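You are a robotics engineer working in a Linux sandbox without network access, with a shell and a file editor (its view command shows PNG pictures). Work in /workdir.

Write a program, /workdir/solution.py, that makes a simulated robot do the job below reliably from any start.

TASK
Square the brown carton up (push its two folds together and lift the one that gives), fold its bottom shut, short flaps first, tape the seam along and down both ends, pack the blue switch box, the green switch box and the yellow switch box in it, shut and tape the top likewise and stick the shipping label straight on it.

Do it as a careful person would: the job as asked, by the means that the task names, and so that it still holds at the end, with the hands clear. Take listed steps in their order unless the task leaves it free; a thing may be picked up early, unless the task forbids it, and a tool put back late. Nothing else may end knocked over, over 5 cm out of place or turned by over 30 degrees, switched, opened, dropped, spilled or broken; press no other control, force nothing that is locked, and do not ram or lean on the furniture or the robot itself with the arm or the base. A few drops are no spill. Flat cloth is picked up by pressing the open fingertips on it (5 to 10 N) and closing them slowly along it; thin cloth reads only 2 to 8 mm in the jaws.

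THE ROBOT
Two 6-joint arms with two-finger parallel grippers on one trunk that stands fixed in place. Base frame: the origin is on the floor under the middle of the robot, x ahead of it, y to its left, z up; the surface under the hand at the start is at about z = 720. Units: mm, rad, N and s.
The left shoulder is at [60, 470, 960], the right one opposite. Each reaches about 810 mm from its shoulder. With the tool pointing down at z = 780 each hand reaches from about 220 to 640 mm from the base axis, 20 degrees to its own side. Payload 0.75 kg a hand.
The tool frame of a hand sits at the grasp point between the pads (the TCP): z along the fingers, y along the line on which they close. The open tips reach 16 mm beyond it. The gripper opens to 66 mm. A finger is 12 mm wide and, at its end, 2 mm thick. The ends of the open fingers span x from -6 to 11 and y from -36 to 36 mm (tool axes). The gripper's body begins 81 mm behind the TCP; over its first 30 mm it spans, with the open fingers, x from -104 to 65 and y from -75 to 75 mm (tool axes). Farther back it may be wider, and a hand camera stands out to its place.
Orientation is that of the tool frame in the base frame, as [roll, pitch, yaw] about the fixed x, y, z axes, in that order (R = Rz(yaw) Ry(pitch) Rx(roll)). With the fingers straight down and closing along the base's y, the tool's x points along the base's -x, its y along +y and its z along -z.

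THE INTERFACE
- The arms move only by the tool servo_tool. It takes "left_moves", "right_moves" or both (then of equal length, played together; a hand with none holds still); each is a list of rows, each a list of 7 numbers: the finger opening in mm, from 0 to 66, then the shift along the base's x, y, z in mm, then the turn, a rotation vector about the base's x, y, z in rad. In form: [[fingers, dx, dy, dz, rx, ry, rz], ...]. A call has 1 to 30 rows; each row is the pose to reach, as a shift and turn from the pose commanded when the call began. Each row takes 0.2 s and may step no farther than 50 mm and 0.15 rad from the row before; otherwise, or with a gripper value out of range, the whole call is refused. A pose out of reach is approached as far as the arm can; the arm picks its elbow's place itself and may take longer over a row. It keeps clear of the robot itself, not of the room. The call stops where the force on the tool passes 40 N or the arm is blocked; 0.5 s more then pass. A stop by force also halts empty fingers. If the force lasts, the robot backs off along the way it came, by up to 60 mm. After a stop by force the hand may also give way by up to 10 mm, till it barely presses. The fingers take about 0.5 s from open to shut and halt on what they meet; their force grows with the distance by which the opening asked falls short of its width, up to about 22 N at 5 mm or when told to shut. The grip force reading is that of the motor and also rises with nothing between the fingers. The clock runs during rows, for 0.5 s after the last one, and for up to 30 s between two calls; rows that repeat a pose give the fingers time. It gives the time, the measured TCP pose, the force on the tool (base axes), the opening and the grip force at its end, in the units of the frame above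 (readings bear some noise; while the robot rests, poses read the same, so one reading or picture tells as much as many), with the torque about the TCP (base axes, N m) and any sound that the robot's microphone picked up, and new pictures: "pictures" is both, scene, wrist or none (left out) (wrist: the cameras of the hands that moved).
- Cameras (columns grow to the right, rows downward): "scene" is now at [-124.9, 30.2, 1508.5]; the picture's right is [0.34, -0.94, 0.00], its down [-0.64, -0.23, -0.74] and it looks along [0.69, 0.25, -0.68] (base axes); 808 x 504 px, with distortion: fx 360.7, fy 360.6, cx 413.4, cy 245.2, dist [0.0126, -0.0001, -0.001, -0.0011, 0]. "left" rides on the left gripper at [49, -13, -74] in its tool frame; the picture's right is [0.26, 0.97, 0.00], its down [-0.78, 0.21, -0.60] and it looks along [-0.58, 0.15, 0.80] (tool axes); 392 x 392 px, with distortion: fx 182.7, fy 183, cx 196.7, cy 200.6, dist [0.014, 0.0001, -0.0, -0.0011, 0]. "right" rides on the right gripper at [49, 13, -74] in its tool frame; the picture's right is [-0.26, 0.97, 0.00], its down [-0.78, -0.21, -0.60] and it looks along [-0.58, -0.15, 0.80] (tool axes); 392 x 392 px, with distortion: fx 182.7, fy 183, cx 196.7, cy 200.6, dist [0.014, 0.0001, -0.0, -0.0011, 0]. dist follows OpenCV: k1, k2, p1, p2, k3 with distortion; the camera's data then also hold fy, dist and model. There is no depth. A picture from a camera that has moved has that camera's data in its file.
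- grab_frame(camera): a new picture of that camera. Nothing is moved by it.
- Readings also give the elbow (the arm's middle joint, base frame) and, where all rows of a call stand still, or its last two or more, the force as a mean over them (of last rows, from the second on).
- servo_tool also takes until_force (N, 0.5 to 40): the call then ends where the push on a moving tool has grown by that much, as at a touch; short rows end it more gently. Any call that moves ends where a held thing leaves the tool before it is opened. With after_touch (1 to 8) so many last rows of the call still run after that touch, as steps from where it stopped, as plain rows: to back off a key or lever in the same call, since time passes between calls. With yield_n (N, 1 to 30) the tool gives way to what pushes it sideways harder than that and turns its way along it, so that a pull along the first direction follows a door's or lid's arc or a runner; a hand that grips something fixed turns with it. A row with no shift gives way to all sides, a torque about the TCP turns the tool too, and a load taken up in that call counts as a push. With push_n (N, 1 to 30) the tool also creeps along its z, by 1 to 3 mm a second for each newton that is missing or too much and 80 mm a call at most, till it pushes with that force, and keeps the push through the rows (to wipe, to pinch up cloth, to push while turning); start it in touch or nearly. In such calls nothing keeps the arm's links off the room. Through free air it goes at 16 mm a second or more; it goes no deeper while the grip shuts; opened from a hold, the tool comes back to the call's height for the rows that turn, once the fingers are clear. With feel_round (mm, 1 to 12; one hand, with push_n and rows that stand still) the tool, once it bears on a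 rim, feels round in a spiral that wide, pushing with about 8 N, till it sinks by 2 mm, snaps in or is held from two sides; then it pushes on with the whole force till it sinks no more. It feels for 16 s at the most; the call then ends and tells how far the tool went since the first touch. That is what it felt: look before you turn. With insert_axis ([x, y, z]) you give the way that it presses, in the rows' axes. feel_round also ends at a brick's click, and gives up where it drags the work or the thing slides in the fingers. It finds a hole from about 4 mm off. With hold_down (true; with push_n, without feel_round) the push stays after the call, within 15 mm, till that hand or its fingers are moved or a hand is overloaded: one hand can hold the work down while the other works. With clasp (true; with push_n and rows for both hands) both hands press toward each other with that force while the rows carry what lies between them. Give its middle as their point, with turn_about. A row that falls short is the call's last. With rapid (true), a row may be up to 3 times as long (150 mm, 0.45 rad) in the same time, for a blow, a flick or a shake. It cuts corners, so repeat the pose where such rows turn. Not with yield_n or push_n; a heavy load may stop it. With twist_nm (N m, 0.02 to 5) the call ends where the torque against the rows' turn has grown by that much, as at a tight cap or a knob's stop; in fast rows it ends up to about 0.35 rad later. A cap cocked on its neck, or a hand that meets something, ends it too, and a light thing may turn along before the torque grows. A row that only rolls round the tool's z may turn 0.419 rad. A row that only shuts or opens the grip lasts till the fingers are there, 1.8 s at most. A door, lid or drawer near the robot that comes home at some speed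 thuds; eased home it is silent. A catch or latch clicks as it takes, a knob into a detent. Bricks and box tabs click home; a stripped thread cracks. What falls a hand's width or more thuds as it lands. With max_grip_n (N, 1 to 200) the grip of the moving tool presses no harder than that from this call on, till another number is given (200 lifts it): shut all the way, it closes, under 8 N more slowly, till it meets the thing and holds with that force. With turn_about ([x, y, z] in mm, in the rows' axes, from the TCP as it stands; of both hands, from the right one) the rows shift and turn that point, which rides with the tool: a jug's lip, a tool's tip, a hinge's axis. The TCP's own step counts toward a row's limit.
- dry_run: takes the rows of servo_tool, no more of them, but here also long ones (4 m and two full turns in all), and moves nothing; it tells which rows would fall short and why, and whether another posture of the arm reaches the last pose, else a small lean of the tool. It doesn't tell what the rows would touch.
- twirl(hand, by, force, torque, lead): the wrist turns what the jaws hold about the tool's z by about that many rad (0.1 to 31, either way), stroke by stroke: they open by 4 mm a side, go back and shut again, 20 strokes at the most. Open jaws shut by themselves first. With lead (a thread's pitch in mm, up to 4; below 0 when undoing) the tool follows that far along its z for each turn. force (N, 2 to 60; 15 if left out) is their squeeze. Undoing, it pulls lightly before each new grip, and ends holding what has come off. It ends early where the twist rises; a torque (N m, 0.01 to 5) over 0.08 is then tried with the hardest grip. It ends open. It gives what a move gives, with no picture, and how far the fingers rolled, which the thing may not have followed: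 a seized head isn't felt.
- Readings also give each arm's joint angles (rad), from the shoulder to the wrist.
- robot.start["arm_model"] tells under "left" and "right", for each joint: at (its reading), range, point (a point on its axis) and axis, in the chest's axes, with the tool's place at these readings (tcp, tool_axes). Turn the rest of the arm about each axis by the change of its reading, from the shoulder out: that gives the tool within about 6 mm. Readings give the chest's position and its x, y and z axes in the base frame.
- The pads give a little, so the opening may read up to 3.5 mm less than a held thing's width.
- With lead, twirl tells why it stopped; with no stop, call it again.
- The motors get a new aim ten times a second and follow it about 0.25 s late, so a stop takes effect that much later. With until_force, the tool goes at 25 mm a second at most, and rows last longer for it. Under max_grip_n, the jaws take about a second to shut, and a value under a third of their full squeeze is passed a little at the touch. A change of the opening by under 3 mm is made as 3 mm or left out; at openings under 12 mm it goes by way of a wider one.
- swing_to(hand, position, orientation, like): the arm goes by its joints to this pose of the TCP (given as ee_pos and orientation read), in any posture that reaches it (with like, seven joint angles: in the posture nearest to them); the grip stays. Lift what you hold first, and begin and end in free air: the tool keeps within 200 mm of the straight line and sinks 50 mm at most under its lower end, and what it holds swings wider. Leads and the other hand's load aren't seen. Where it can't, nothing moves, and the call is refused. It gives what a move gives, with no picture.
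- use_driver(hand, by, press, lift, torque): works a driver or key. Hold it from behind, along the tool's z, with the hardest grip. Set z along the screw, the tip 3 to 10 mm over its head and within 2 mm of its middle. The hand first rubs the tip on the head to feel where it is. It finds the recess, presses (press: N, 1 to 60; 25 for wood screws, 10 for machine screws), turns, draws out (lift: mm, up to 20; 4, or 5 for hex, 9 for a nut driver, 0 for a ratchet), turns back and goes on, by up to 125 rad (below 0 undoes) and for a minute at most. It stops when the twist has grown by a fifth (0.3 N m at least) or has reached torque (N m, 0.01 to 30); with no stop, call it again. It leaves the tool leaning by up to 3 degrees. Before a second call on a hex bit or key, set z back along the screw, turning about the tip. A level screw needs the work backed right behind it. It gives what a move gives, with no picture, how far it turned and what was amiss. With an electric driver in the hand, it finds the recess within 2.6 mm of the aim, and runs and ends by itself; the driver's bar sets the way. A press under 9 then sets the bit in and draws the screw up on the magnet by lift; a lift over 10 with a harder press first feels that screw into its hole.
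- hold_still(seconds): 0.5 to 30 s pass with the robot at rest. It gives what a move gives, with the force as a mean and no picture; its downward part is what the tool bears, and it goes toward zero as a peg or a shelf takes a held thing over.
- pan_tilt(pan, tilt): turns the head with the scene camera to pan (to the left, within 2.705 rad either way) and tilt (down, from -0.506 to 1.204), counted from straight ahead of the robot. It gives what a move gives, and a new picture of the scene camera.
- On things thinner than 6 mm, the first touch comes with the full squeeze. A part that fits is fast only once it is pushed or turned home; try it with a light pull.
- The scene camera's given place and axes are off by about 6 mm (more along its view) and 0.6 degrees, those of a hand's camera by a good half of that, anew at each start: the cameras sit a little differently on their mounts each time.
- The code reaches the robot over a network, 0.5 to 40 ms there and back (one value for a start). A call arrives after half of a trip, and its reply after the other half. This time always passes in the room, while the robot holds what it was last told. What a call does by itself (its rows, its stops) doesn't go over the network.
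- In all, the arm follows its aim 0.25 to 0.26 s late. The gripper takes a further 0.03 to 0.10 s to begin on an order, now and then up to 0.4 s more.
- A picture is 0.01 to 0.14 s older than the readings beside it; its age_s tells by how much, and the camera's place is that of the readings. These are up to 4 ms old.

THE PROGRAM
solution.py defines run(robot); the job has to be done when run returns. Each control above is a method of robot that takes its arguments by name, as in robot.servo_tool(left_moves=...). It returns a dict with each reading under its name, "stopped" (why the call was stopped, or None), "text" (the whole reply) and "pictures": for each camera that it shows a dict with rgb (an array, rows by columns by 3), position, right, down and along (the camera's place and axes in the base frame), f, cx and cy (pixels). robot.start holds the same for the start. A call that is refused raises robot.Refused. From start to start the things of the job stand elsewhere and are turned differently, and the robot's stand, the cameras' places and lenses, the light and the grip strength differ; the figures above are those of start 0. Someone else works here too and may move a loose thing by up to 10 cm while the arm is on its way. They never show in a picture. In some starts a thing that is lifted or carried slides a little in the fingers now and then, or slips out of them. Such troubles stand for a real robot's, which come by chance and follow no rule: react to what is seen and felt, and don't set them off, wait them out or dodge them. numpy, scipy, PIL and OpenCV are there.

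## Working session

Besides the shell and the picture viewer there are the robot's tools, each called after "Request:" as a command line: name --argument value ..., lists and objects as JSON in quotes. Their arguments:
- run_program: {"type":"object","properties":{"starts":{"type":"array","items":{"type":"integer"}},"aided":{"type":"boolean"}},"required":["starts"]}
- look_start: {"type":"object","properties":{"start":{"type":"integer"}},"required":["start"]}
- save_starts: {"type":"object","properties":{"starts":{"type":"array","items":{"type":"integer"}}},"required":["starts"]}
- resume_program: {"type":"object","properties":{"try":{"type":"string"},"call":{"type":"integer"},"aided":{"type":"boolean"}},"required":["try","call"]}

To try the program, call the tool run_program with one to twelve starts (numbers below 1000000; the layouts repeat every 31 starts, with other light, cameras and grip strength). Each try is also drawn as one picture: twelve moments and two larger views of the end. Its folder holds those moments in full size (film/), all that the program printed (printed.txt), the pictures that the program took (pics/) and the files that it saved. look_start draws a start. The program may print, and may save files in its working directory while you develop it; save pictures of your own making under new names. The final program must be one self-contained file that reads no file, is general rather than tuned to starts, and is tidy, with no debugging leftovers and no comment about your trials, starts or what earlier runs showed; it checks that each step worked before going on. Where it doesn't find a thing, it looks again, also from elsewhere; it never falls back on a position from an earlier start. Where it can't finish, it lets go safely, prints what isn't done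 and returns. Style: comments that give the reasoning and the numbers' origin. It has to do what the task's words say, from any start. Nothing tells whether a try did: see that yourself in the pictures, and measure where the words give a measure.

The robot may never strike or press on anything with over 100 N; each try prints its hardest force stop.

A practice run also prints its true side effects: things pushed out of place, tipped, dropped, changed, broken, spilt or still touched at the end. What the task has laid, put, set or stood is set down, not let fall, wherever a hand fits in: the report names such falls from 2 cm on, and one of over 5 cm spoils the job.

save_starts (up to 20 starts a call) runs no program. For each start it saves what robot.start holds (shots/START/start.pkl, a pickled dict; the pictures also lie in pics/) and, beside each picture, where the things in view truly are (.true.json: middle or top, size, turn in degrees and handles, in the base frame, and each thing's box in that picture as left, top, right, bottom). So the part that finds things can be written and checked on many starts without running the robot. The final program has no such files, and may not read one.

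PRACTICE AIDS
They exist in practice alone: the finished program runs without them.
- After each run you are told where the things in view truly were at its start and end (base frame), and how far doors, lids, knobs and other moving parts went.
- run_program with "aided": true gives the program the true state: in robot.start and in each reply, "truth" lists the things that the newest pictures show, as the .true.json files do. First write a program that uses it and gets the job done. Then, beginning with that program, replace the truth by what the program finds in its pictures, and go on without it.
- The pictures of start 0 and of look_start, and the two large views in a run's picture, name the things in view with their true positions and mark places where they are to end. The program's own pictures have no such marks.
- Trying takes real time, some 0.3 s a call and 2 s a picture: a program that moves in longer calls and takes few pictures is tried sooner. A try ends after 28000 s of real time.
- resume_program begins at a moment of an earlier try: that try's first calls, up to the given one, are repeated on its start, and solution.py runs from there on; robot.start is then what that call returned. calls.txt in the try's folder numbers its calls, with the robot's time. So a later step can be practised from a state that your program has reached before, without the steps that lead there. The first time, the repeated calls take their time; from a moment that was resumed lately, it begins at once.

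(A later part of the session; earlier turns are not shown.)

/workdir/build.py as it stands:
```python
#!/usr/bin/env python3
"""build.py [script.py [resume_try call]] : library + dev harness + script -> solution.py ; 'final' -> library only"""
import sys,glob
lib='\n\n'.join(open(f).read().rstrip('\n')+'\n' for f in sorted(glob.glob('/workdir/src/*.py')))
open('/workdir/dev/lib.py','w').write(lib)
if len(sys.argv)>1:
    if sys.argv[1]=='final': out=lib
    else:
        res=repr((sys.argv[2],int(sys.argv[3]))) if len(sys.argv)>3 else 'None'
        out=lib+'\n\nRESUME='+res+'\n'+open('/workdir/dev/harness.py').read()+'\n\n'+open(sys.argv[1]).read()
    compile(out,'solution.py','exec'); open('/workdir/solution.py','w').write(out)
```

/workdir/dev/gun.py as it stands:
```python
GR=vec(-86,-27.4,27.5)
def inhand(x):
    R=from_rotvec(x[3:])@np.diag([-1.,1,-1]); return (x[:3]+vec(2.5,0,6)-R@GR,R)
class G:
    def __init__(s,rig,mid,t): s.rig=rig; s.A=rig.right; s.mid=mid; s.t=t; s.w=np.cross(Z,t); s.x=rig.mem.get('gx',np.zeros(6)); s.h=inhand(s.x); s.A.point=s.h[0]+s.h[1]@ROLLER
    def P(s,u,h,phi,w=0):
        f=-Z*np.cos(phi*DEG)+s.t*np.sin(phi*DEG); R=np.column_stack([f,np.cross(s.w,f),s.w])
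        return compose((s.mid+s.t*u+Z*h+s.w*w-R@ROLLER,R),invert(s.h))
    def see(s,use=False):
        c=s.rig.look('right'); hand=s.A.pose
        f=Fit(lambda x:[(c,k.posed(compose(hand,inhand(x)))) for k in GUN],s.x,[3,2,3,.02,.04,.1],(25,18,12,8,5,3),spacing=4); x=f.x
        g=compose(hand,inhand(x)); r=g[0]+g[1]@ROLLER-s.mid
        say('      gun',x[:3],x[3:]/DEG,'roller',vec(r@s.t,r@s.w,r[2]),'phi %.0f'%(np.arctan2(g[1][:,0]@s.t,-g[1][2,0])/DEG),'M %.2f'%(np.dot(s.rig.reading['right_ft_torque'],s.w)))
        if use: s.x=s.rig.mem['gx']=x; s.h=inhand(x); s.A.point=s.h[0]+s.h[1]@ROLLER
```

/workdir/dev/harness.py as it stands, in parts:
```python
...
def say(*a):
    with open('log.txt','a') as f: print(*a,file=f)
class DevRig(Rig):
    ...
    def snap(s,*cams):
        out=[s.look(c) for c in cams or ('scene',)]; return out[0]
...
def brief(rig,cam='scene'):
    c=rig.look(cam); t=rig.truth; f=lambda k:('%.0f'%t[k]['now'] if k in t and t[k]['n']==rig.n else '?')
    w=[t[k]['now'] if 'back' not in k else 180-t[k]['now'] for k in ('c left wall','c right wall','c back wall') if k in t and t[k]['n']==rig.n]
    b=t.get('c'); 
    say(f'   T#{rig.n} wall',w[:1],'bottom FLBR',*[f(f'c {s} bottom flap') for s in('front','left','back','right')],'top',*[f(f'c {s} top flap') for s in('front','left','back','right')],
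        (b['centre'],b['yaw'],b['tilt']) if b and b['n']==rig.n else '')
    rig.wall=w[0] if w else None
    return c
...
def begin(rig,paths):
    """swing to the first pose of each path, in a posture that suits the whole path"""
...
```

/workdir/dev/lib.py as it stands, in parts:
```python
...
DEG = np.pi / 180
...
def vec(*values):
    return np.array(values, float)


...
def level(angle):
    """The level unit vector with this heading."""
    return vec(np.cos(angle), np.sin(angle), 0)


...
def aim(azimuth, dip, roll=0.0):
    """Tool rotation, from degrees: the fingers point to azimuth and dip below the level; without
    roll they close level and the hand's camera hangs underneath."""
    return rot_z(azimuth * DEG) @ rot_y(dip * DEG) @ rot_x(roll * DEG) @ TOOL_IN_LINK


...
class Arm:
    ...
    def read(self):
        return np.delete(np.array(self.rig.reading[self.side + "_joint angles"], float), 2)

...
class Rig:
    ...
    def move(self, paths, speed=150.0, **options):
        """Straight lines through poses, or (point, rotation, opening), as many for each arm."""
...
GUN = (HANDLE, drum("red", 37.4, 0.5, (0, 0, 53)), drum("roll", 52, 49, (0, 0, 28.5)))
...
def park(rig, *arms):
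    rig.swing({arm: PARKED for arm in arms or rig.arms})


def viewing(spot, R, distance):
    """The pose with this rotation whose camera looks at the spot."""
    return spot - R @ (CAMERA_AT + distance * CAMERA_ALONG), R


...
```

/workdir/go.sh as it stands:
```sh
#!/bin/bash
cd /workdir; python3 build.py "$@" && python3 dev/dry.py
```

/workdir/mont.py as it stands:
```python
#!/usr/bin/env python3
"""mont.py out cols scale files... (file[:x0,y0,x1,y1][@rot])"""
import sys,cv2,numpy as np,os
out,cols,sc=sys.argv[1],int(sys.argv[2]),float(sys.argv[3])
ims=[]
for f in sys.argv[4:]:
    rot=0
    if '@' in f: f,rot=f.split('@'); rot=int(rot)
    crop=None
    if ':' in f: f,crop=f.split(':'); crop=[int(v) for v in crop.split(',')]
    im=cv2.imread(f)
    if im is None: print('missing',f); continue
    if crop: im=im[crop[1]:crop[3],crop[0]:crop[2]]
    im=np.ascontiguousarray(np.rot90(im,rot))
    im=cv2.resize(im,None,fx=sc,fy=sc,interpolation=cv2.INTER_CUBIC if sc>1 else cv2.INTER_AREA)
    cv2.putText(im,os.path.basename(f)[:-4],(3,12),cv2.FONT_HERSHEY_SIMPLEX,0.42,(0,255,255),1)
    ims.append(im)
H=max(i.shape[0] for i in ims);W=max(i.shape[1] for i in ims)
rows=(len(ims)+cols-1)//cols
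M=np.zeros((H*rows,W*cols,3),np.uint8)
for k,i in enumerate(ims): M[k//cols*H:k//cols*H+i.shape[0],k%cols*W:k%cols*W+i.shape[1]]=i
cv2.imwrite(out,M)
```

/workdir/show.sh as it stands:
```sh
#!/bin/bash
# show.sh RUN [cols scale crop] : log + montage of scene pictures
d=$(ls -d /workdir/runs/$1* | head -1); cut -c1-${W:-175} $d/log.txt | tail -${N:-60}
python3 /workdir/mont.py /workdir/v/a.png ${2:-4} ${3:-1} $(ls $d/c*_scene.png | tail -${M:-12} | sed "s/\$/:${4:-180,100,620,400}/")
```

View /workdir/v/a.png

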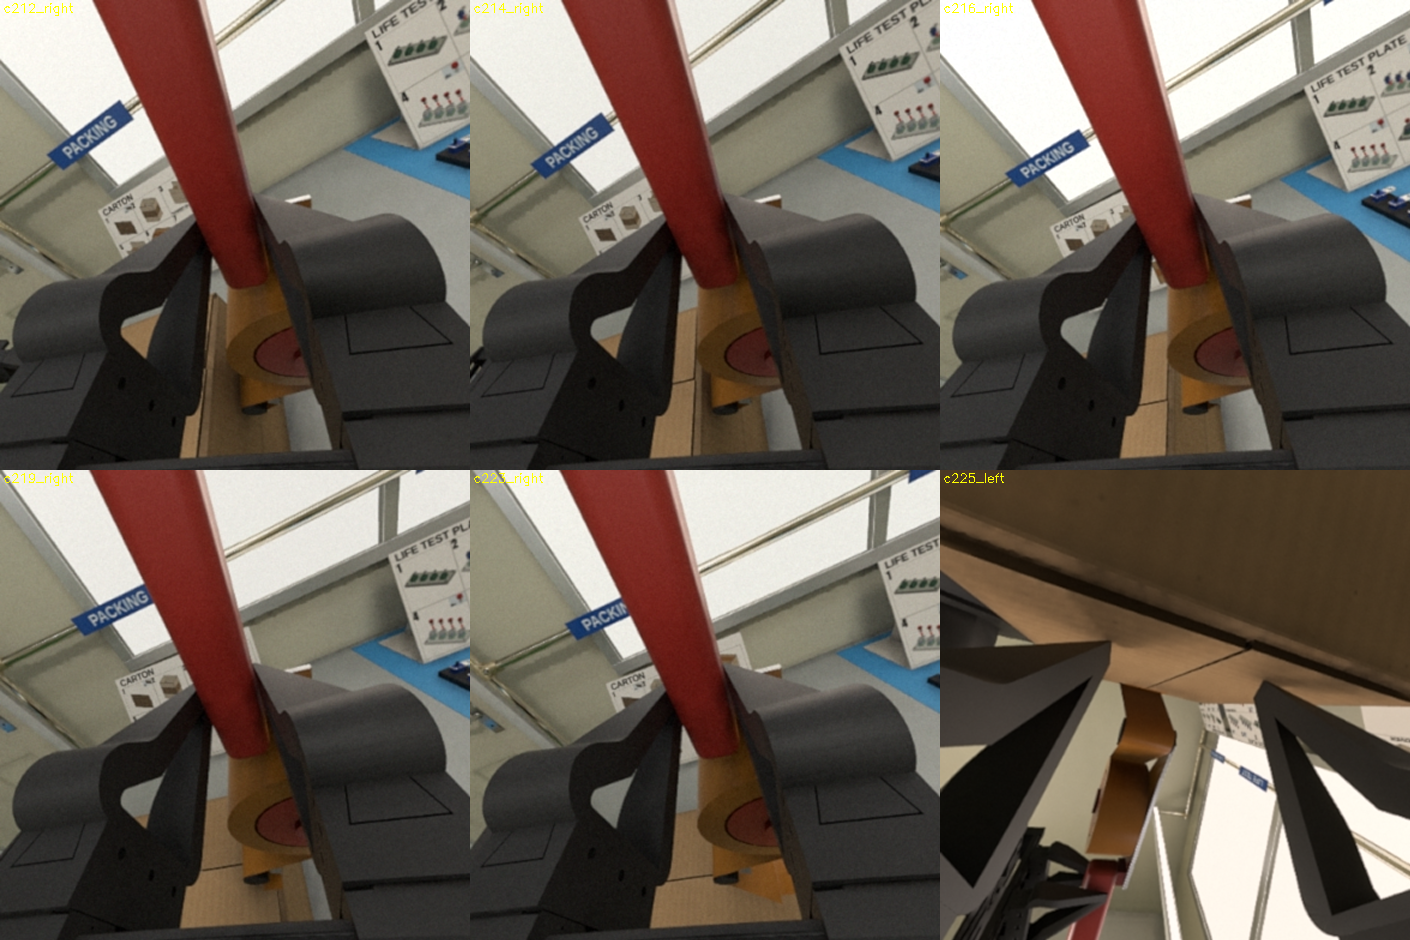

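```bash
cd /workdir; cat > dev/s17.py <<'EOF'
exec(open('/workdir/dev/gun.py').read())
def main(rig):
    L,A=rig.arms; t=level(82.3*DEG); g=G(rig,vec(400,-236,903.75),t); P=g.P
    rig.move({A:[P(-10,12,0)]},60,push={A:-Z*3}); g.see()
    p,R=L.target
    rig.move({L:[(p+Z*30+t*10,R),(p+Z*100+t*160,R)]}); brief(rig); park(rig,L)
    rig.move({A:[P(60,12,-15),P(108,12,-30)]},60,push={A:-Z*3}); g.see(); brief(rig)
    rig.move({A:[P(120,11,-40),P(126,2,-55)]},40); g.see()
    rig.move({A:[P(125,-20,-58),P(125,-50,-58)]},40,push={A:-t*2}); g.see(); brief(rig)
    for phi in (-50,-44,-38,-32,-26):
        rig.move({A:[P(125+max(0,phi+42)*0.6,-50,phi)]},40,push={A:-t*2}); say('phi',phi); g.see()
        if any(k in rig.last for k in ('snap','snip','cut','tear')): break
    rig.move({A:[P(160,-40,-30),P(170,40,-20)]},60); g.see(); brief(rig)
    say(sorted(rig.truth))
EOF
sed -i "s#^exec(open('/workdir/dev/gun.py').read())#\#GUN#" dev/s17.py
python3 - <<'EOF'
import re
s=open('/workdir/build.py').read()
s=s.replace("open(sys.argv[1]).read()","open(sys.argv[1]).read().replace('#GUN',open('/workdir/dev/gun.py').read())")
open('/workdir/build.py','w').write(s)
EOF
./go.sh dev/s17.py 043_start1 220
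```

```text
      gun [-0.9 -1.1 -0.7] [-0.1  0.6 -2.9] roller [-17.6   0.9  10.5] phi -2 M -0.12
      gun [-0.5 -1.4 -0.4] [-0.1  0.7 -0.7] roller [108.   0.  12.] phi -30 M -0.12
      gun [-0.5 -1.4 -0.4] [-0.1  0.7 -0.7] roller [126.   0.   2.] phi -55 M -0.12
      gun [-0.5 -1.4 -0.4] [-0.1  0.7 -0.7] roller [125.   0. -50.] phi -58 M -0.12
phi -50
      gun [-0.5 -1.4 -0.4] [-0.1  0.7 -0.7] roller [125.   0. -50.] phi -50 M -0.12
phi -44
      gun [-0.5 -1.4 -0.4] [-0.1  0.7 -0.7] roller [125.   0. -50.] phi -44 M -0.12
phi -38
      gun [-0.5 -1.4 -0.4] [-0.1  0.7 -0.7] roller [127.4  -0.  -50. ] phi -38 M -0.12
phi -32
      gun [-0.5 -1.4 -0.4] [-0.1  0.7 -0.7] roller [131.   0. -50.] phi -32 M -0.12
phi -26
      gun [-0.5 -1.4 -0.4] [-0.1  0.7 -0.7] roller [134.6  -0.  -50. ] phi -26 M -0.12
      gun [-0.5 -1.4 -0.4] [-0.1  0.7 -0.7] roller [170.  -0.  40.] phi -20 M -0.12
[]
```

Request:
resume_program --try "043_start1" --call 220 --aided true

```text
start 1: the program ran to its end; ended at 283 s after 26 calls; force stops 0; side effects: ship gun is still touched; picture: runs/044_start1/film.png
truly, at the start (base frame, mm): blue switch box middle [446.0, 123.0, 743.0], turned 10.0 degrees; brown carton inside top [331.0, -77.0, 803.0], turned -87.0 degrees; green switch box middle [434.0, 207.0, 743.0], turned 2.0 degrees; yellow switch box middle [428.0, 296.0, 743.0], turned 9.0 degrees; shipping label middle [609.0, 221.0, 795.0], turned -105.0 degrees; brown carton left wall middle [373.0, -44.0, 728.0], turned to 2.0 degrees (shut 90.0, open 0.0); brown carton left bottom flap middle [286.0, -49.0, 728.0], turned to 0.0 degrees (shut 90.0, open 0.0); brown carton front bottom flap middle [284.0, -80.0, 722.0], turned to 0.0 degrees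 (shut 90.0, open 0.0); brown carton left top flap middle [461.0, -39.0, 728.0], turned to 0.0 degrees (shut 90.0, open 0.0); brown carton front top flap middle [466.0, -69.0, 722.0], turned to 0.0 degrees (shut 90.0, open 0.0); brown carton back wall middle [385.0, -234.0, 731.0], turned to 178.0 degrees (shut 90.0, open 0.0); brown carton back bottom flap middle [293.0, -239.0, 731.0], turned to 0.0 degrees (shut 90.0, open 0.0); brown carton back top flap middle [476.0, -229.0, 731.0], turned to 0.0 degrees (shut 90.0, open 0.0); label feeder middle [634.0, 214.0, 757.0], turned -105.0 degrees
truly, at the end (base frame, mm): brown carton middle [315.0, -227.0, 851.0], turned -97.0 degrees; blue switch box middle [446.0, 123.0, 743.0], turned 10.0 degrees; brown carton inside top [396.0, -238.0, 896.0], turned -97.0 degrees; green switch box middle [434.0, 207.0, 743.0], turned 2.0 degrees; yellow switch box middle [428.0, 296.0, 743.0], turned 9.0 degrees; shipping label middle [609.0, 221.0, 795.0], turned -105.0 degrees; red tape gun middle [418.0, -67.0, 1095.0], turned -88.0 degrees; brown carton left bottom flap middle [406.0, -167.0, 898.0], turned to 89.9 degrees (shut 90.0, open 0.0); brown carton left wall middle [411.0, -126.0, 851.0], turned to 90.4 degrees (shut 90.0, open 0.0); brown carton front bottom flap middle [355.0, -233.0, 902.0], turned to 90.2 degrees (shut 90.0, open 0.0); brown carton back bottom flap middle [437.0, -242.0, 902.0], turned to 90.2 degrees (shut 90.0, open 0.0); brown carton back wall middle [477.0, -247.0, 851.0], turned to 89.6 degrees (shut 90.0, open 0.0); brown carton right bottom flap middle [386.0, -308.0, 898.0], turned to 89.9 degrees (shut 90.0, open 0.0); brown carton left top flap middle [411.0, -126.0, 764.0], turned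 to -0.0 degrees (shut 90.0, open 0.0); brown carton front top flap middle [314.0, -227.0, 760.0], turned to -1.2 degrees (shut 90.0, open 0.0)
truly, parts that move: brown carton left wall turns from 90 (shut) to 0 (open) degrees: 2 at the start, 2 to 90.4 on the way, 90.4 at the end; brown carton left bottom flap turns from 90 (shut) to 0 (open) degrees: 0 at the start, 0 to 90 on the way, 89.9 at the end; brown carton front bottom flap turns from 90 (shut) to 0 (open) degrees: 0 at the start, 0 to 90.3 on the way, 90.2 at the end; brown carton left top flap turns from 90 (shut) to 0 (open) degrees: 0 at the start, 0 to 0 on the way, -0 at the end; brown carton front top flap turns from 90 (shut) to 0 (open) degrees: 0 at the start, -1.2 to 0 on the way, -1.2 at the end; brown carton back wall turns from 90 (shut) to 0 (open) degrees: 178 at the start, 89.6 to 178 on the way, 89.6 at the end; brown carton back bottom flap turns from 90 (shut) to 0 (open) degrees: 0 at the start, 0 to 90.3 on the way, 90.2 at the end; brown carton back top flap turns from 90 (shut) to 0 (open) degrees: 0 at the start, 0 to 0 on the way, 0 at the end
```

```bash
cd /workdir; W=150 M=4 ./show.sh 044 4 1.0 250,70,590,370
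```

```text
   ! heard: rip
#221 R 405 -281 1109 e 0 -1 1 a 1 -0 -0 F -1 -3 1 w22 |  
      gun [-1.8 -1.2  0.1] [-0.   0.3 -1.6] roller [-11.1  -0.7  11.4] phi 0 M -0.16
#223 L 424 -1 1012 e 3 1 3 a 0 -0 -0 F 5 -5 -0 w66 |  
   T#224 wall [90.4] bottom FLBR 90 90 90 ? top -1 -0 ? ? ([315.0, -226.0, 851.0], -98.0, 90)
#225 L 306 560 1065 e 1 1 0 a 0 -0 0 F 2 0 1 w66 |  
   ! heard: rip, rip, rip
#226 R 437 -64 1098 e 2 -1 -0 a -1 0 -0 F -1 -4 0 w22 |  
      gun [-2.4 -1.6  0.1] [ 0.7  0.9 -0.9] roller [102.2  -2.6  11.7] phi -31 M 0.20
   T#228 wall [90.4] bottom FLBR 90 90 90 90 top -1 -0 ? ? ([315.0, -226.0, 851.0], -98.0, 90)
#229 R 446 24 1042 e -1 -0 -1 a 2 0 -0 F -2 -6 -3 w22 |  
      gun [-1.5 -1.6 -0.1] [ 0.9  0.5 -0.5] roller [130.3   2.8  -5.3] phi -53 M -0.31
#231 R 448 29 981 e 1 -2 -3 a 1 0 -0 F 1 1 -2 w22 |  
      gun [-3.3 -1.3  0.3] [ 1.4  1.9 -0.2] roller [124.9  -3.6 -59.3] phi -56 M -0.34
   T#233 wall [90.4] bottom FLBR 90 90 90 90 top -1 -0 ? ? ([315.0, -227.0, 851.0], -97.0, 90)
#234 R 448 8 1004 e 4 -4 2 a 1 -0 -0 F 3 6 -6 w22 |  
phi -50
      gun [-1.3 -1.5 -0.9] [ 1.2  1.3 -0.5] roller [125.4  -4.  -52.1] phi -48 M -0.29
#236 R 445 -7 1016 e 3 -2 1 a 1 -0 -0 F 2 7 -5 w22 |  
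phi -44
      gun [-1.3 -1.3 -0.3] [ 1.2  1.4 -0.4] roller [126.4  -3.3 -52.7] phi -43 M -0.27
#238 R 444 -23 1028 e 4 -3 2 a 1 -0 -1 F 2 5 -6 w22 |  
phi -38
      gun [-2.4 -1.1 -0.1] [ 0.7  1.4 -0.6] roller [126.   -5.7 -50.5] phi -37 M -0.24
#240 R 441 -39 1037 e 3 -4 3 a 1 -0 -1 F 2 6 -6 w22 |  
phi -32
      gun [-2.  -1.7  0.3] [ 0.7  1.3 -0.9] roller [130.   -5.1 -50.2] phi -31 M -0.21
#242 R 439 -54 1044 e 3 -4 3 a 1 0 -0 F 1 5 -6 w22 |  
phi -26
      gun [-2.7 -1.4  1. ] [ 1.2  2.9 -0.5] roller [134.3 -10.1 -50.6] phi -25 M -0.23
#244 R 436 -37 1138 e -2 -2 2 a 1 -0 -0 F 1 1 -6 w22 |  
      gun [-2.8 -1.9  0.4] [ 1.1  2.9 -0.4] roller [172.3  -5.6  38.8] phi -18 M -0.19
   T#246 wall [90.4] bottom FLBR 90 90 90 90 top -1 -0 ? ? ([315.0, -227.0, 851.0], -97.0, 90)
['blue', 'c', 'c back bottom flap', 'c back wall', 'c front bottom flap', 'c front top flap', 'c inside', 'c left bottom flap', 'c left top flap', 'c 
real time 62 cpu 2
```

View /workdir/v/a.png

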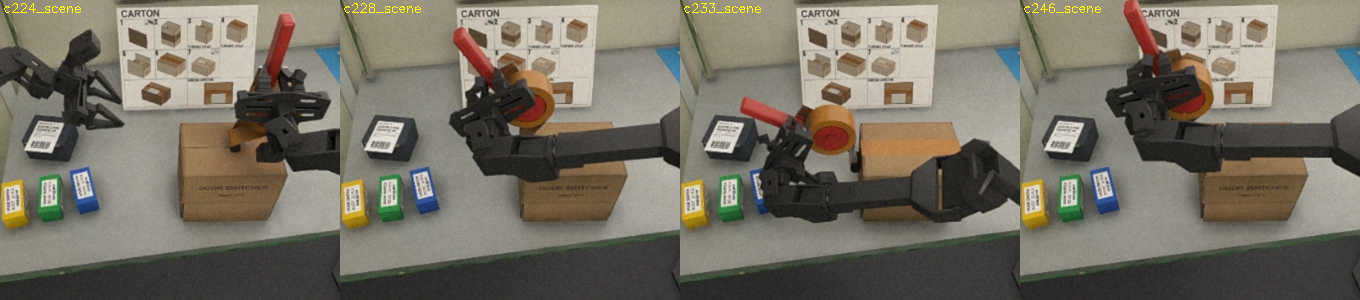

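```bash
cd /workdir; ls runs/044_start1/film; python3 mont.py v/a.png 4 0.95 runs/044_start1/c227_right.png runs/044_start1/c230_right.png runs/044_start1/c232_right.png runs/044_start1/c245_right.png; grep -n -i "heard\|sound" runs/044_start1/calls.txt | tail; tail -5 runs/044_start1/calls.txt
```

```text
00_226s.png
01_238s.png
02_238s.png
03_252s.png
04_256s.png
05_256s.png
06_267s.png
07_267s.png
08_273s.png
09_283s.png
10_283s.png
11_283s.png
242 280.3 s servo_tool
243 280.3 s grab_frame
244 283.3 s servo_tool
245 283.3 s grab_frame
246 283.4 s grab_frame
```

View /workdir/runs/044_start1/film.png

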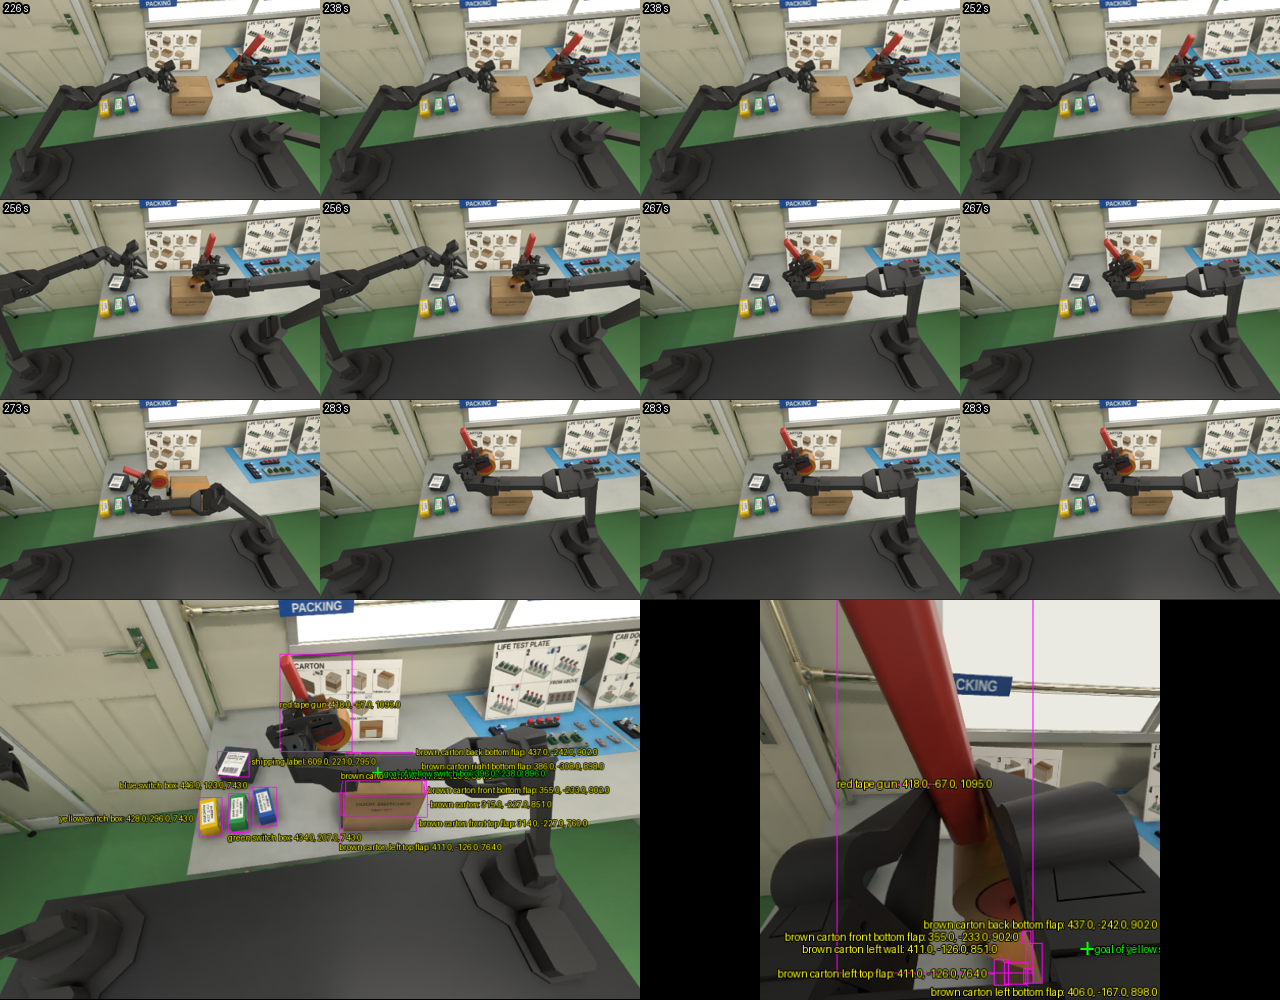

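View /workdir/v/a.png

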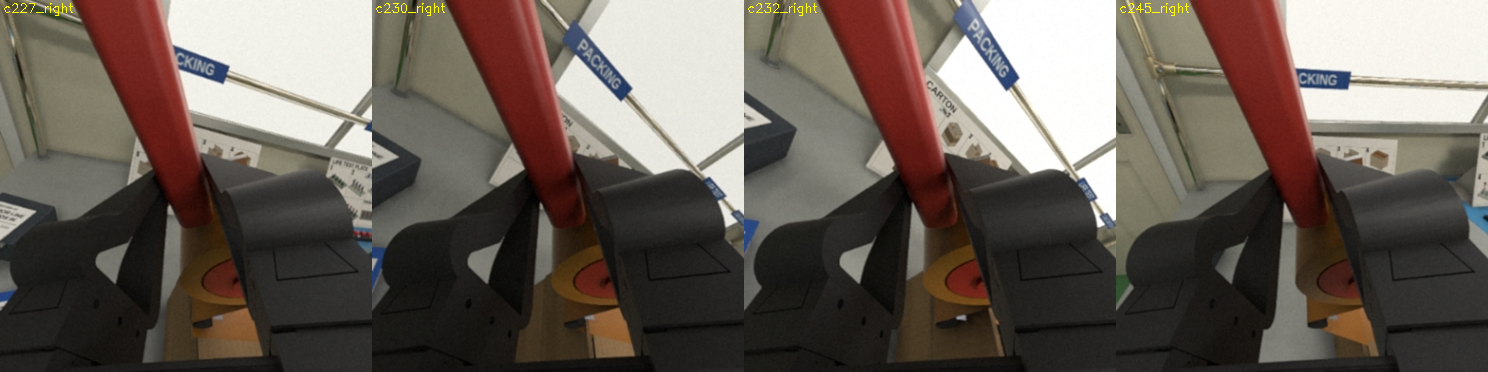

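```bash
cd /workdir; cat > dev/s18.py <<'EOF'
#GUN
def main(rig):
    L,A=rig.arms; t=level(82.3*DEG); g=G(rig,vec(400,-236,903.75),t); P=g.P
    spot=vec(415,-110,890)
    for az,dip,roll,d in ((-75,75,0,200),(-130,60,0,200)):
        p,R=viewing(spot,aim(az,dip,roll),d); say(p)
    for az,dip,roll,d in ((-110,25,180,260),(-150,25,180,240)):
        p,R=viewing(spot,aim(az,dip,roll),d); say(p)
    R=aim(-100,5,180); p,R=viewing(spot,R,260); say(p)
    begin(rig,{L:[(p,R)]}); rig.snap('left')
    rig.move({A:[P(200,120,-20)]},60); rig.snap('left')
EOF
./go.sh dev/s18.py 044_start1 246; python3 mont.py v/a.png 4 2.6 runs/044_start1/c227_right.png:170,270,310,392 runs/044_start1/c230_right.png:170,270,310,392 runs/044_start1/c232_right.png:170,270,310,392 runs/044_start1/c245_right.png:170,270,310,392
```

```text
[392.4 -25.5 957.7]
[480.6 -31.8 932.7]
[ 442.6  -34.1 1040. ]
[ 476.5  -74.5 1022.6]
[ 437.1   15.3 1003.3]
   plan left [0.56, 0.63, 1.45, 1.69, 1.19, 1.05] 0.6
```

View /workdir/v/a.png

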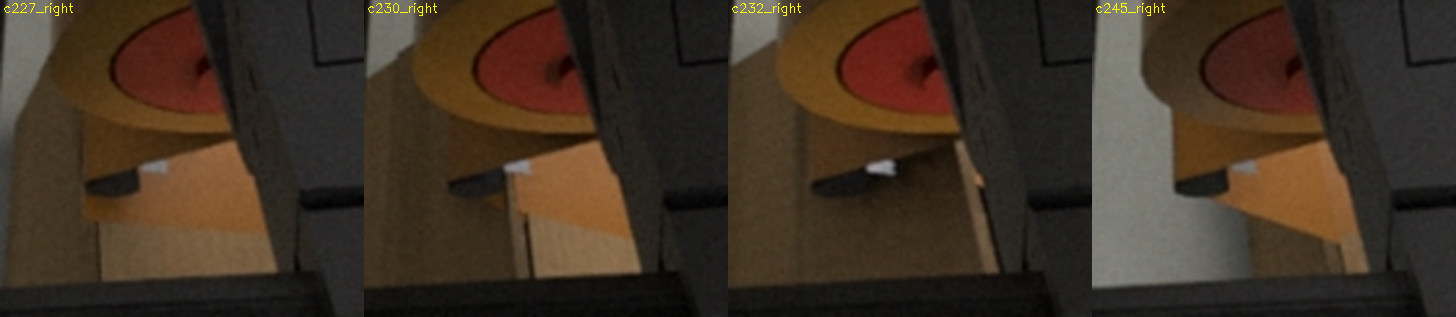

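```bash
cd /workdir; for i in 4 5 6 7; do echo "#### s$i"; cat dev/s$i.py; done; for r in 018 019 020 021 022 023; do echo "== $r"; sed -n '/^def main/,$p' runs/${r}_start1/solution.py | grep -n "aim" | cut -c1-200 | head -4; grep "T#" runs/${r}_start1/log.txt | cut -c1-120 | tail -3; done
```

```text
#### s4
ROLLER=vec(-183.5,-37,8)
def gpose(c,t,phi):
    u=-Z*np.cos(phi*DEG)+t*np.sin(phi*DEG); w=np.cross(Z,t); R=np.column_stack([-u,np.cross(w,u),-w]); return c-R@ROLLER,R
def main(rig):
    L,A=rig.arms; t=level(170*DEG)
    c=vec(490,-230,733+12)
    rig.move({A:[gpose(c+20*Z,t,0)]},80)
    for s,h in ((0,0),(0,-10),(0,-18),(0,-26),(30,-26),(70,-26),(110,-24)):
        rig.move({A:[gpose(c+s*t+h*Z,t,0)]},40)
    gun_truth(rig,'right'); rig.snap('left'); rig.snap()
    rig.move({A:[gpose(c+130*t+40*Z,t,0)]},40)
    gun_truth(rig,'right'); rig.snap('left'); rig.snap()
#### s5
def main(rig):
    L,A=rig.arms
    az=-87.81*DEG; mid=vec(394.4,-221.9,803.4)+level(az)*17.2
    def hands(mid,az,turn,dip,out):
        T=rot_z(az)@rot_x(-turn*DEG); o={}
        for arm,s in ((L,-1),(A,1)):
            R=T@aim(90+90*s,0,90*s); R=R@rot_y(-dip*DEG); o[arm]=tcp(mid+T@vec(s*(112+out),0,38),R,50)
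        return o
    push=lambda az,f:{L:level(az)*f,A:-level(az)*f}
    to=vec(400,-220,720+131); az2=-90*DEG
    def see():
        brief(rig); (p,R),w,fl=tpose(rig); say('      tips in carton',[(R.T@(a.tip-p)).round(1) for a in rig.arms]); return abs((R.T@(L.tip-p))[1])<15
    for ks in ((0.15,0.3,0.45,0.6),(0.75,0.9,1)):
        rig.move(P_(rig,*[hands(mid+(to-mid)*vec(k,k,0)+85*Z,az+(az2-az)*k,90*k,0,0) for k in ks]),100,push=push(az+(az2-az)*ks[-1],10)); see()
    to[2]=mid[2]+85
    rig.call('hold_still',seconds=6); see()
    for dip in (5,10,14,18,22,26,32):
        rig.move(P_(rig,hands(to,az2,90,dip,0)),50,push=push(az2,10)); say('dip',dip)
        if not see(): break
#### s6
def main(rig):
    L,A=rig.arms
    brief(rig); (p0,Rc),w,fl=tpose(rig)
    a=p0+Rc@vec(-110,0,0); b=p0+Rc@vec(110+160*np.cos(w),0,160*np.sin(w)); mid=(a+b)/2; mid[2]=875; az=heading(b-a); say(a,b,az/DEG)
    def hands(mid,az,w,out=0,op=30):
        half=np.sqrt(220**2+160**2+2*220*160*np.cos(w))/2-op/2/np.tan(w/2)+3.5/np.sin(w/2)+out
        return {L:tcp(mid-half*level(az),aim(az/DEG,25),op),A:tcp(mid+half*level(az),aim(min(az/DEG+180,126),25),op)}
    h=hands(mid,az,w,55); qs(h)
    rig.move({x:[(x.target[0]+vec(0,50*SIDE[x.side],80),x.target[1])] for x in rig.arms})
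    goto(rig,{x:(v[0]+Z*60,v[1]) for x,v in h.items()}); rig.move(P_(rig,h))
    rig.move(P_(rig,hands(mid,az,w,0)),50); brief(rig)
    to=vec(400,-220,875); az2=-54*DEG
    rig.move(P_(rig,*[hands(mid+(to-mid)*k,az+(az2-az)*k,w+(90*DEG-w)*k) for k in (0.25,0.5,0.75,1)]),60); brief(rig)
    rig.move(P_(rig,*[hands(to,az2,t*DEG) for t in (100,110)]),60); brief(rig)
    rig.move(P_(rig,*[hands(to,az2,t*DEG) for t in (100,90,80,70)]),60); brief(rig)
    rig.move(P_(rig,*[hands(to,az2,t*DEG) for t in (90,110,120,130)]),60); brief(rig)
    rig.move(P_(rig,*[hands(to,az2,t*DEG) for t in (140,)]),60); brief(rig)
    rig.call('hold_still',seconds=10)
    rig.move(P_(rig,*[hands(to,az2,t*DEG) for t in (120,100,90,80,70)]),60); brief(rig)
    rig.move(P_(rig,hands(to,az2,70*DEG,40)),60); brief(rig)
    rig.call('hold_still',seconds=10); brief(rig)
#### s7
def main(rig):
    L,A=rig.arms
    brief(rig); (p0,Rc),w,fl=tpose(rig); az=heading(Rc[:,0]); mid=p0+Rc[:,2]*81; mid[2]=898; t=level(az)
    def hand(arm,a,r=62,out=0,dip=None):
        s=-SIDE[arm.side]; dip=dip or min(3+a*0.75,36 if s<0 else 60); a=a*DEG
        tip=mid+s*t*(111.5-r*np.sin(a)+(3+out)*np.cos(a))+Z*(r*np.cos(a)+(3+out)*np.sin(a))
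        return tcp(tip,aim(az/DEG+(0 if s<0 else 180),dip),66)
    both=lambda *a,**k:{x:hand(x,*a,**k) for x in rig.arms}
    h=both(0,out=30); qs(h); qs(both(90,62)); L.opening=A.opening=66
    goto(rig,{x:(v[0]+Z*20,v[1]) for x,v in h.items()}); rig.move(P_(rig,h))
    for aa in ((0,),(5,),(12,),(25,),(45,),(25,10),(45,70),(90,),(70,45)):
        rig.move(P_(rig,*[both(a) for a in aa]),50); say(aa); brief(rig)
        if rig.wall<65 or rig.wall>115: break
== 018
3:    tip=g0+Rg@vec(-82,-20,17); R=aim(yaw,90); A.opening=50
== 019
7:    Rl=aim(-55,50); tip=vec(380,-20,733); goto(rig,{L:tcp(tip+90*Z,Rl)}); rig.move({L:[tcp(tip+15*Z,Rl)]}); rig.move({L:[tcp(tip,Rl)]},40,push={L:-10*Z})
== 020
== 021
== 022
== 023
9:            R=T@aim(90+90*s,dip); o[arm]=tcp(mid+T@vec(s*(112+out),-10,0),R,44)
   T#107 wall [80.6] bottom FLBR ? -0 0 -0 top 1 -0 0 -0 ([380.0, -189.0, 722.0], -92.0, 1)
   T#109 wall [77.5] bottom FLBR ? -0 0 -0 top 1 -0 0 -0 ([379.0, -187.0, 722.0], -92.0, 0)
   T#111 wall [47.7] bottom FLBR ? -0 0 -0 top ? -0 0 -0 ([378.0, -143.0, 722.0], -91.0, 0)
```

```bash
cd /workdir; for r in 023 024 025; do echo "== $r"; cut -c1-190 runs/${r}_start1/log.txt | tail -28; done; sed -n '/^def main/,$p' runs/023_start1/solution.py
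```

```text
== 023
[ 394.4 -221.9  723.4] 77.1 -87.81180633764917
   q l[0.89, 0.84, 1.4, 1.49, 0.51, -1.89] r[-0.27, 0.53, 2.1, 1.01, 1.18, -2.61]
#96 t105.6 l tip[379.1 -90.8 902.2] e[-0.3  2.2  0.7] a[ 0.4 -0.3  0. ] F[-2.9  3.2  1.4] w44.0 
#96 t105.6 r tip[ 391.  -388.1  900.1] e[ 0.4 -1.2 -1.4] a[-0.2  0.1 -0.2] F[0.7 0.2 0.3] w44.0 
#97 t106.9 l tip[379.3 -92.  799.8] e[-0.   1.  -1.7] a[ 0.5 -0.1 -0.1] F[-2.6  2.4  1.7] w44.0 
#97 t106.9 r tip[ 390.8 -387.2  800.8] e[ 0.2 -0.3 -0.9] a[ 0.2  0.1 -0.1] F[-2.2  0.3  0.6] w44.0 
#98 t108.0 l tip[ 384.2 -123.5  801.4] e[ 3.5  2.5 -0.1] a[ 0.3 -0.1  0.3] F[-2.9  5.4  2. ] w44.0 
#98 t108.0 r tip[ 389.5 -357.4  800.6] e[ 0.1 -3.5 -1. ] a[-0.   0.  -0.3] F[ 2.5 -3.5 -3.2] w44.0 
   T#99 wall [75.1] bottom FLBR 1 -0 0 -0 top ? -0 0 -0 ([390.0, -221.0, 724.0], -88.0, 1)
#100 t108.8 l tip[ 372.  -133.5  804.9] e[-8.5 -5.5  3.3] a[ 0.  -0.1 -0.8] F[-3.2  4.7  1.5] w44.0 
#100 t108.8 r tip[ 384.3 -345.7  801.4] e[-4.7  6.2 -0.2] a[0.2 0.2 1. ] F[ 2.5 -1.5 -3.1] w44.0 
   T#101 wall [57.2] bottom FLBR 1 -0 0 -0 top ? -0 0 -0 ([390.0, -216.0, 744.0], -88.0, 12)
#102 t110.5 l tip[ 368.6 -137.8  857.6] e[-11.8  -9.6   5.9] a[-0.6 -0.2 -1.3] F[ 3.  -4.4 -2.3] w44.0 
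#102 t110.5 r tip[ 384.7 -344.3  852.3] e[-4.2  7.6  0.7] a[0.1 0.5 1.1] F[ 0.7 -0.6 -1.9] w44.0 
   T#103 wall [55.6] bottom FLBR 1 -0 0 -0 top ? -0 0 -0 ([390.0, -198.0, 747.0], -87.0, 13)
#104 t114.3 l tip[ 381.4 -125.1  911.1] e[-8.8 -9.1 11.2] a[-1.3 -0.9 -0.7] F[ 2.1 -1.6  4.8] w43.6 
#104 t114.3 r tip[ 394.3 -332.7  903.2] e[0.6 7.2 3.4] a[ 0.6 -0.9  0.6] F[ 2.2 -0.9  4.8] w43.7 
   T#105 wall [78.9] bottom FLBR 1 -0 0 -0 top ? -0 0 -0 ([386.0, -190.0, 722.0], -91.0, 0)
#106 t117.1 l tip[ 394.1 -114.4  913.1] e[-5.7 -6.4 11.2] a[-1.3 -0.7 -0.8] F[ 3.1 -0.9  1.7] w43.4 
#106 t117.1 r tip[ 400.  -327.2  905. ] e[0.2 4.8 3.3] a[ 0.4 -0.7  0.6] F[ 4.3 -3.3  1.2] w43.5 
   T#107 wall [80.6] bottom FLBR ? -0 0 -0 top 1 -0 0 -0 ([380.0, -189.0, 722.0], -92.0, 1)
#108 t118.6 l tip[ 395.3 -120.4  911.7] e[0. 0. 0.] a[0. 0. 0.] F[ 3.5 -3.5  1.7] w43.4 stopped in row 5 (right hand): the force on the tool passed its limit at 47 N (the reading
#108 t118.6 r tip[ 402.9 -335.8  902.2] e[0. 0. 0.] a[0. 0. 0.] F[-0.7 -3.1  5.2] w42.8 stopped in row 5 (right hand): the force on the tool passed its limit at 47 N (the reading
   T#109 wall [77.5] bottom FLBR ? -0 0 -0 top 1 -0 0 -0 ([379.0, -187.0, 722.0], -92.0, 0)
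#110 t120.6 l tip[399.5 -78.8 871.8] e[-0.5 -0.7 10.8] a[-0.3 -0.7  0. ] F[ 0.8 -0.8  0.9] w44.0 
#110 t120.6 r tip[ 400.8 -361.7  864.1] e[0.7 0.2 3.2] a[-0.2 -0.4 -0.4] F[-1.4 -1.2  4.7] w43.4 
   T#111 wall [47.7] bottom FLBR ? -0 0 -0 top ? -0 0 -0 ([378.0, -143.0, 722.0], -91.0, 0)
real time 31 cpu 1
== 024
#98 t110.4 l tip[ 390.1 -114.8  840.7] e[-0.2  0.4 -0.7] a[-0.   0.2 -0.1] F[-2.8  2.9  2. ] w50.0 
#98 t110.4 r tip[ 399.7 -363.8  841.1] e[-0.1 -0.9 -0.3] a[ 0.   0.2 -0.1] F[ 2.  -1.9 -3. ] w50.0 
   T#99 wall [79.6] bottom FLBR ? -0 0 -0 top 1 -0 0 -0 ([390.0, -223.0, 722.0], -88.0, 0)
#100 t111.1 l tip[ 390.6 -120.   841. ] e[ 0.   1.1 -0.4] a[-0.   0.2  0. ] F[-2.1  3.   2.3] w50.0 
#100 t111.1 r tip[ 398.9 -358.1  841.8] e[-0.7 -1.2  0.4] a[ 0.   0.4 -0.1] F[ 2.1 -1.1 -2. ] w50.0 
   T#101 wall [81.9] bottom FLBR ? -0 0 -0 top 1 -0 0 -0 ([390.0, -223.0, 722.0], -88.0, 0)
#102 t111.9 l tip[ 394.6 -123.2  840.6] e[ 3.8  4.  -0.8] a[-0.1  0.3  0.4] F[-3.   7.3  4.1] w49.8 
#102 t111.9 r tip[ 401.7 -357.6  842.8] e[ 2.1 -6.7  1.4] a[ 0.1  0.1 -0.9] F[ 1.8 -3.7 -2.4] w50.1 
   T#103 wall [84.1] bottom FLBR ? -0 0 -0 top 1 -0 0 -0 ([393.0, -228.0, 722.0], -88.0, 0)
#104 t112.7 l tip[ 395.8 -123.6  840.4] e[ 4.9  3.5 -0.9] a[0.2 0.2 0.6] F[-3.8 12.5  3.5] w49.8 
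#104 t112.7 r tip[ 400.9 -352.5  843.6] e[ 1.4 -1.6  2.1] a[ 0.2  0.  -0.6] F[ 3.3 -8.6  0.2] w50.3 
   T#105 wall [89.9] bottom FLBR ? -0 0 -0 top 1 -0 0 -0 ([394.0, -238.0, 722.0], -89.0, 0)
#106 t114.2 l tip[ 395.3 -124.8  888.6] e[ 4.5  2.4 -2.7] a[ 0.3 -0.   0.4] F[ 3.3  6.1 -4.3] w49.9 
#106 t114.2 r tip[ 400.6 -353.   891.2] e[ 1.2 -2.  -0.1] a[ 0.   0.  -0.4] F[  2.1 -10.5  -3.7] w50.0 
   T#107 wall [90.2] bottom FLBR ? -0 0 -0 top ? -0 0 -0 ([394.0, -239.0, 770.0], -88.0, 0)
#108 t118.0 l tip[ 428.9 -113.1  912.7] e[ 1.8  2.  -2.9] a[ 0.4 -0.3  0.2] F[ 0.3  7.3 -2.9] w50.1 
#108 t118.0 r tip[ 431.6 -344.8  914.5] e[ 1.  -5.7 -1.1] a[-0.3 -0.3 -0.6] F[ 0.3 -7.4 -2.6] w50.0 
   T#109 wall [90.8] bottom FLBR ? -0 0 -0 top ? -0 0 -0 ([328.0, -229.0, 842.0], -90.0, 54)
#110 t120.8 l tip[ 421.2 -120.6  895.6] e[-16.5 -12.6   2.1] a[-0.4 -0.2 -1.4] F[-4.4  4.4  0.9] w50.0 
#110 t120.8 r tip[ 433.7 -321.2  894.2] e[-3.9 10.8  0.7] a[0.4 0.1 1.3] F[-3.   0.1  1.4] w50.0 
   T#111 wall [57.9] bottom FLBR 1 -0 0 -0 top ? -0 ? -0 ([334.0, -230.0, 851.0], -53.0, 90)
#112 t122.3 l tip[ 421.1 -119.8  852.5] e[-16.4 -11.8   1.5] a[ 0.   0.3 -1.6] F[-2.4  1.9  1.7] w50.0 
#112 t122.3 r tip[ 429.1 -320.2  850.8] e[-8.3 11.7 -0.3] a[0.5 0.8 2. ] F[-0.7 -0.8  1.6] w50.0 
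   T#113 wall [57.8] bottom FLBR 1 -0 0 -0 top ? -0 ? -0 ([335.0, -229.0, 851.0], -53.0, 90)
#114 t123.5 l tip[436.6 -77.1 849.7] e[-1.4  0.9 -1.3] a[ 0.1 -0.  -0.1] F[ 3.5 -4.3 -2. ] w50.0 
#114 t123.5 r tip[ 437.7 -363.   849.1] e[-0.2 -1.  -1.9] a[-0.1  0.1  0.2] F[-1.5  0.7  0.2] w50.0 
   T#115 wall [57.8] bottom FLBR ? -0 0 -0 top ? -0 1 -0 ([335.0, -229.0, 851.0], -53.0, 90)
real time 45 cpu 1
== 025
#109 t117.1 r tip[ 417.2 -350.8  920.6] e[ 0.1 -6.  -1.5] a[-0.3 -0.2 -1. ] F[  2.3 -15.5  -2.7] w50.0 
   T#110 wall [91.1] bottom FLBR ? -0 0 -0 top ? -0 0 -0 ([356.0, -236.0, 813.0], -89.0, 27)
      tips in carton [array([-115.4,    0.7,  115.9]), array([114.6,   0.3, 120.7])]
#111 t119.3 l tip[ 428.2 -113.2  905.9] e[ 1.2  2.  -4.7] a[ 0.4 -0.3 -0.1] F[-0.6 13.  -3.8] w49.9 
#111 t119.3 r tip[ 430.2 -344.3  909.8] e[-0.5 -5.2 -0.9] a[-0.  -0.2 -0.7] F[ -0.7 -14.2  -1.7] w50.0 
   T#112 wall [90.5] bottom FLBR ? -0 0 -0 top ? -0 0 -0 ([328.0, -229.0, 837.0], -90.0, 53)
      tips in carton [array([-115.1,    2. ,  115.8]), array([116. ,  -0.1, 120.9])]
#113 t120.7 l tip[ 430.2 -111.4  899.3] e[-2.5  1.  -3.5] a[ 0.5 -0.5 -0.3] F[-3.7 17.5 -0.3] w49.9 
#113 t120.7 r tip[ 436.6 -342.9  901.9] e[ 1.4 -6.5 -1. ] a[-0.1 -0.5 -0.7] F[  0.1 -14.1  -1.8] w50.0 
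   T#114 wall [89.4] bottom FLBR ? -0 0 -0 top ? -0 0 -0 ([318.0, -226.0, 854.0], -89.0, 67)
      tips in carton [array([-113.1,    2.1,  116. ]), array([118.4,  -0.2, 121.5])]
#115 t122.0 l tip[ 438.  -107.4  893.1] e[ 1.4  2.4 -1.2] a[ 0.1 -0.6 -0.2] F[-3.1 17.1  2. ] w50.0 
#115 t122.0 r tip[ 437.4 -339.7  892.8] e[-0.3 -5.9 -1.4] a[-0.2 -0.5 -0.8] F[ -2.5 -14.    0.6] w50.0 
   T#116 wall [90.3] bottom FLBR 1 -0 0 -0 top ? -0 ? -0 ([321.0, -223.0, 852.0], -91.0, 90)
      tips in carton [array([-115.7,  -41.5,  109.8]), array([116.6, -40.4, 112.4])]
#117 t123.3 l tip[ 435.4 -110.8  889. ] e[-2.5 -2.8  0.6] a[ 0.1 -0.6 -0.6] F[-2.2  6.5  1.3] w50.0 
#117 t123.3 r tip[ 437.5 -328.6  887.7] e[-0.4  3.4 -0.6] a[-0.2  0.   0.6] F[-1.3 -2.8  1.5] w50.0 
   T#118 wall [68.5] bottom FLBR ? -0 0 -0 top ? -0 0 -0 ([304.0, -220.0, 851.0], -68.0, 90)
      tips in carton [array([-53.6, -37.2, 157.1]), array([149.4, -36.1,  78.2])]
#119 t124.7 l tip[ 403.9 -131.5  858.2] e[-33.2 -23.5   6. ] a[-0.7  0.  -3.4] F[-3.9  3.2  2.3] w50.0 
#119 t124.7 r tip[ 428.6 -307.4  852.3] e[-8.4 24.6  0.2] a[0.4 0.  3.5] F[-2.4 -0.8  0.9] w50.0 
   T#120 wall [57.7] bottom FLBR ? -0 0 -0 top ? -0 0 -0 ([266.0, -228.0, 851.0], -50.0, 90)
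#121 t125.4 l tip[ 433.5 -113.   854.5] e[-4.3 -5.   2.3] a[-0.6 -0.2 -0.7] F[-2.7  3.7  0.9] w50.0 
#121 t125.4 r tip[ 436.5 -325.1  851. ] e[-1.3  6.9 -1.1] a[ 0.3 -0.1  0.6] F[-1.4  0.5  0.4] w50.0 
#122 t126.5 l tip[438.2 -78.3 849.8] e[ 0.2 -0.3 -1.1] a[ 0.  -0.2 -0. ] F[ 4.  -3.7 -2.7] w50.0 
#122 t126.5 r tip[ 437.8 -362.   851.2] e[-0.2 -0.   0.2] a[-0.1 -0.2  0. ] F[-2.4  0.5  0.9] w50.0 
   T#123 wall [57.7] bottom FLBR ? -0 0 -0 top ? -0 0 -0 ([266.0, -228.0, 851.0], -50.0, 90)
real time 33 cpu 1
def main(rig):
    L,A=rig.arms
    brief(rig); (p0,Rc),w,fl=tpose(rig); say(p0,w/DEG,heading(Rc[:,0])/DEG)
    sh=carton_shape(w).posed((p0,Rc)); mid=(sh.centres[LEFT]+sh.centres[RIGHT])/2
    az=heading(Rc[:,0])
    def hands(mid,az,turn,dip,out):
        T=rot_z(az)@rot_x(-turn*DEG); o={}
        for arm,s in ((L,-1),(A,1)):
            R=T@aim(90+90*s,dip); o[arm]=tcp(mid+T@vec(s*(112+out),-10,0),R,44)
        return o
    h=hands(mid,az,0,35,35); qs(h)
    L.opening=A.opening=44
    goto(rig,{a:(v[0]+Z*100,v[1]) for a,v in h.items()}); rig.move(P_(rig,h))
    rig.move(P_(rig,hands(mid,az,0,35,2)),60); brief(rig)
    push=lambda az,f:{L:level(az)*f,A:-level(az)*f}
    rig.move(P_(rig,hands(mid,az,0,35,0)),60,push=push(az,7)); brief(rig)
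    rig.move(P_(rig,hands(mid+50*Z,az,0,30,0)),60,push=push(az,7)); brief(rig)
    to=vec(400,-220,720+131); az2=-90*DEG
    rig.move(P_(rig,*[hands(mid+(to-mid)*vec(k,k,0)+90*Z,az+(az2-az)*k,90*k,30*(1-k),0) for k in (0.15,0.3,0.45,0.6)]),100,push=push(az,7)); brief(rig)
    rig.move(P_(rig,*[hands(mid+(to-mid)*vec(k,k,0)+90*Z,az+(az2-az)*k,90*k,30*(1-k),0) for k in (0.75,0.9,1)]),100,push=push(az2,7)); brief(rig)
    rig.move(P_(rig,hands(to,az2,90,0,0)),50,push=push(az2,7)); brief(rig)
    rig.move(P_(rig,hands(to,az2,90,0,30)),50); brief(rig)
```

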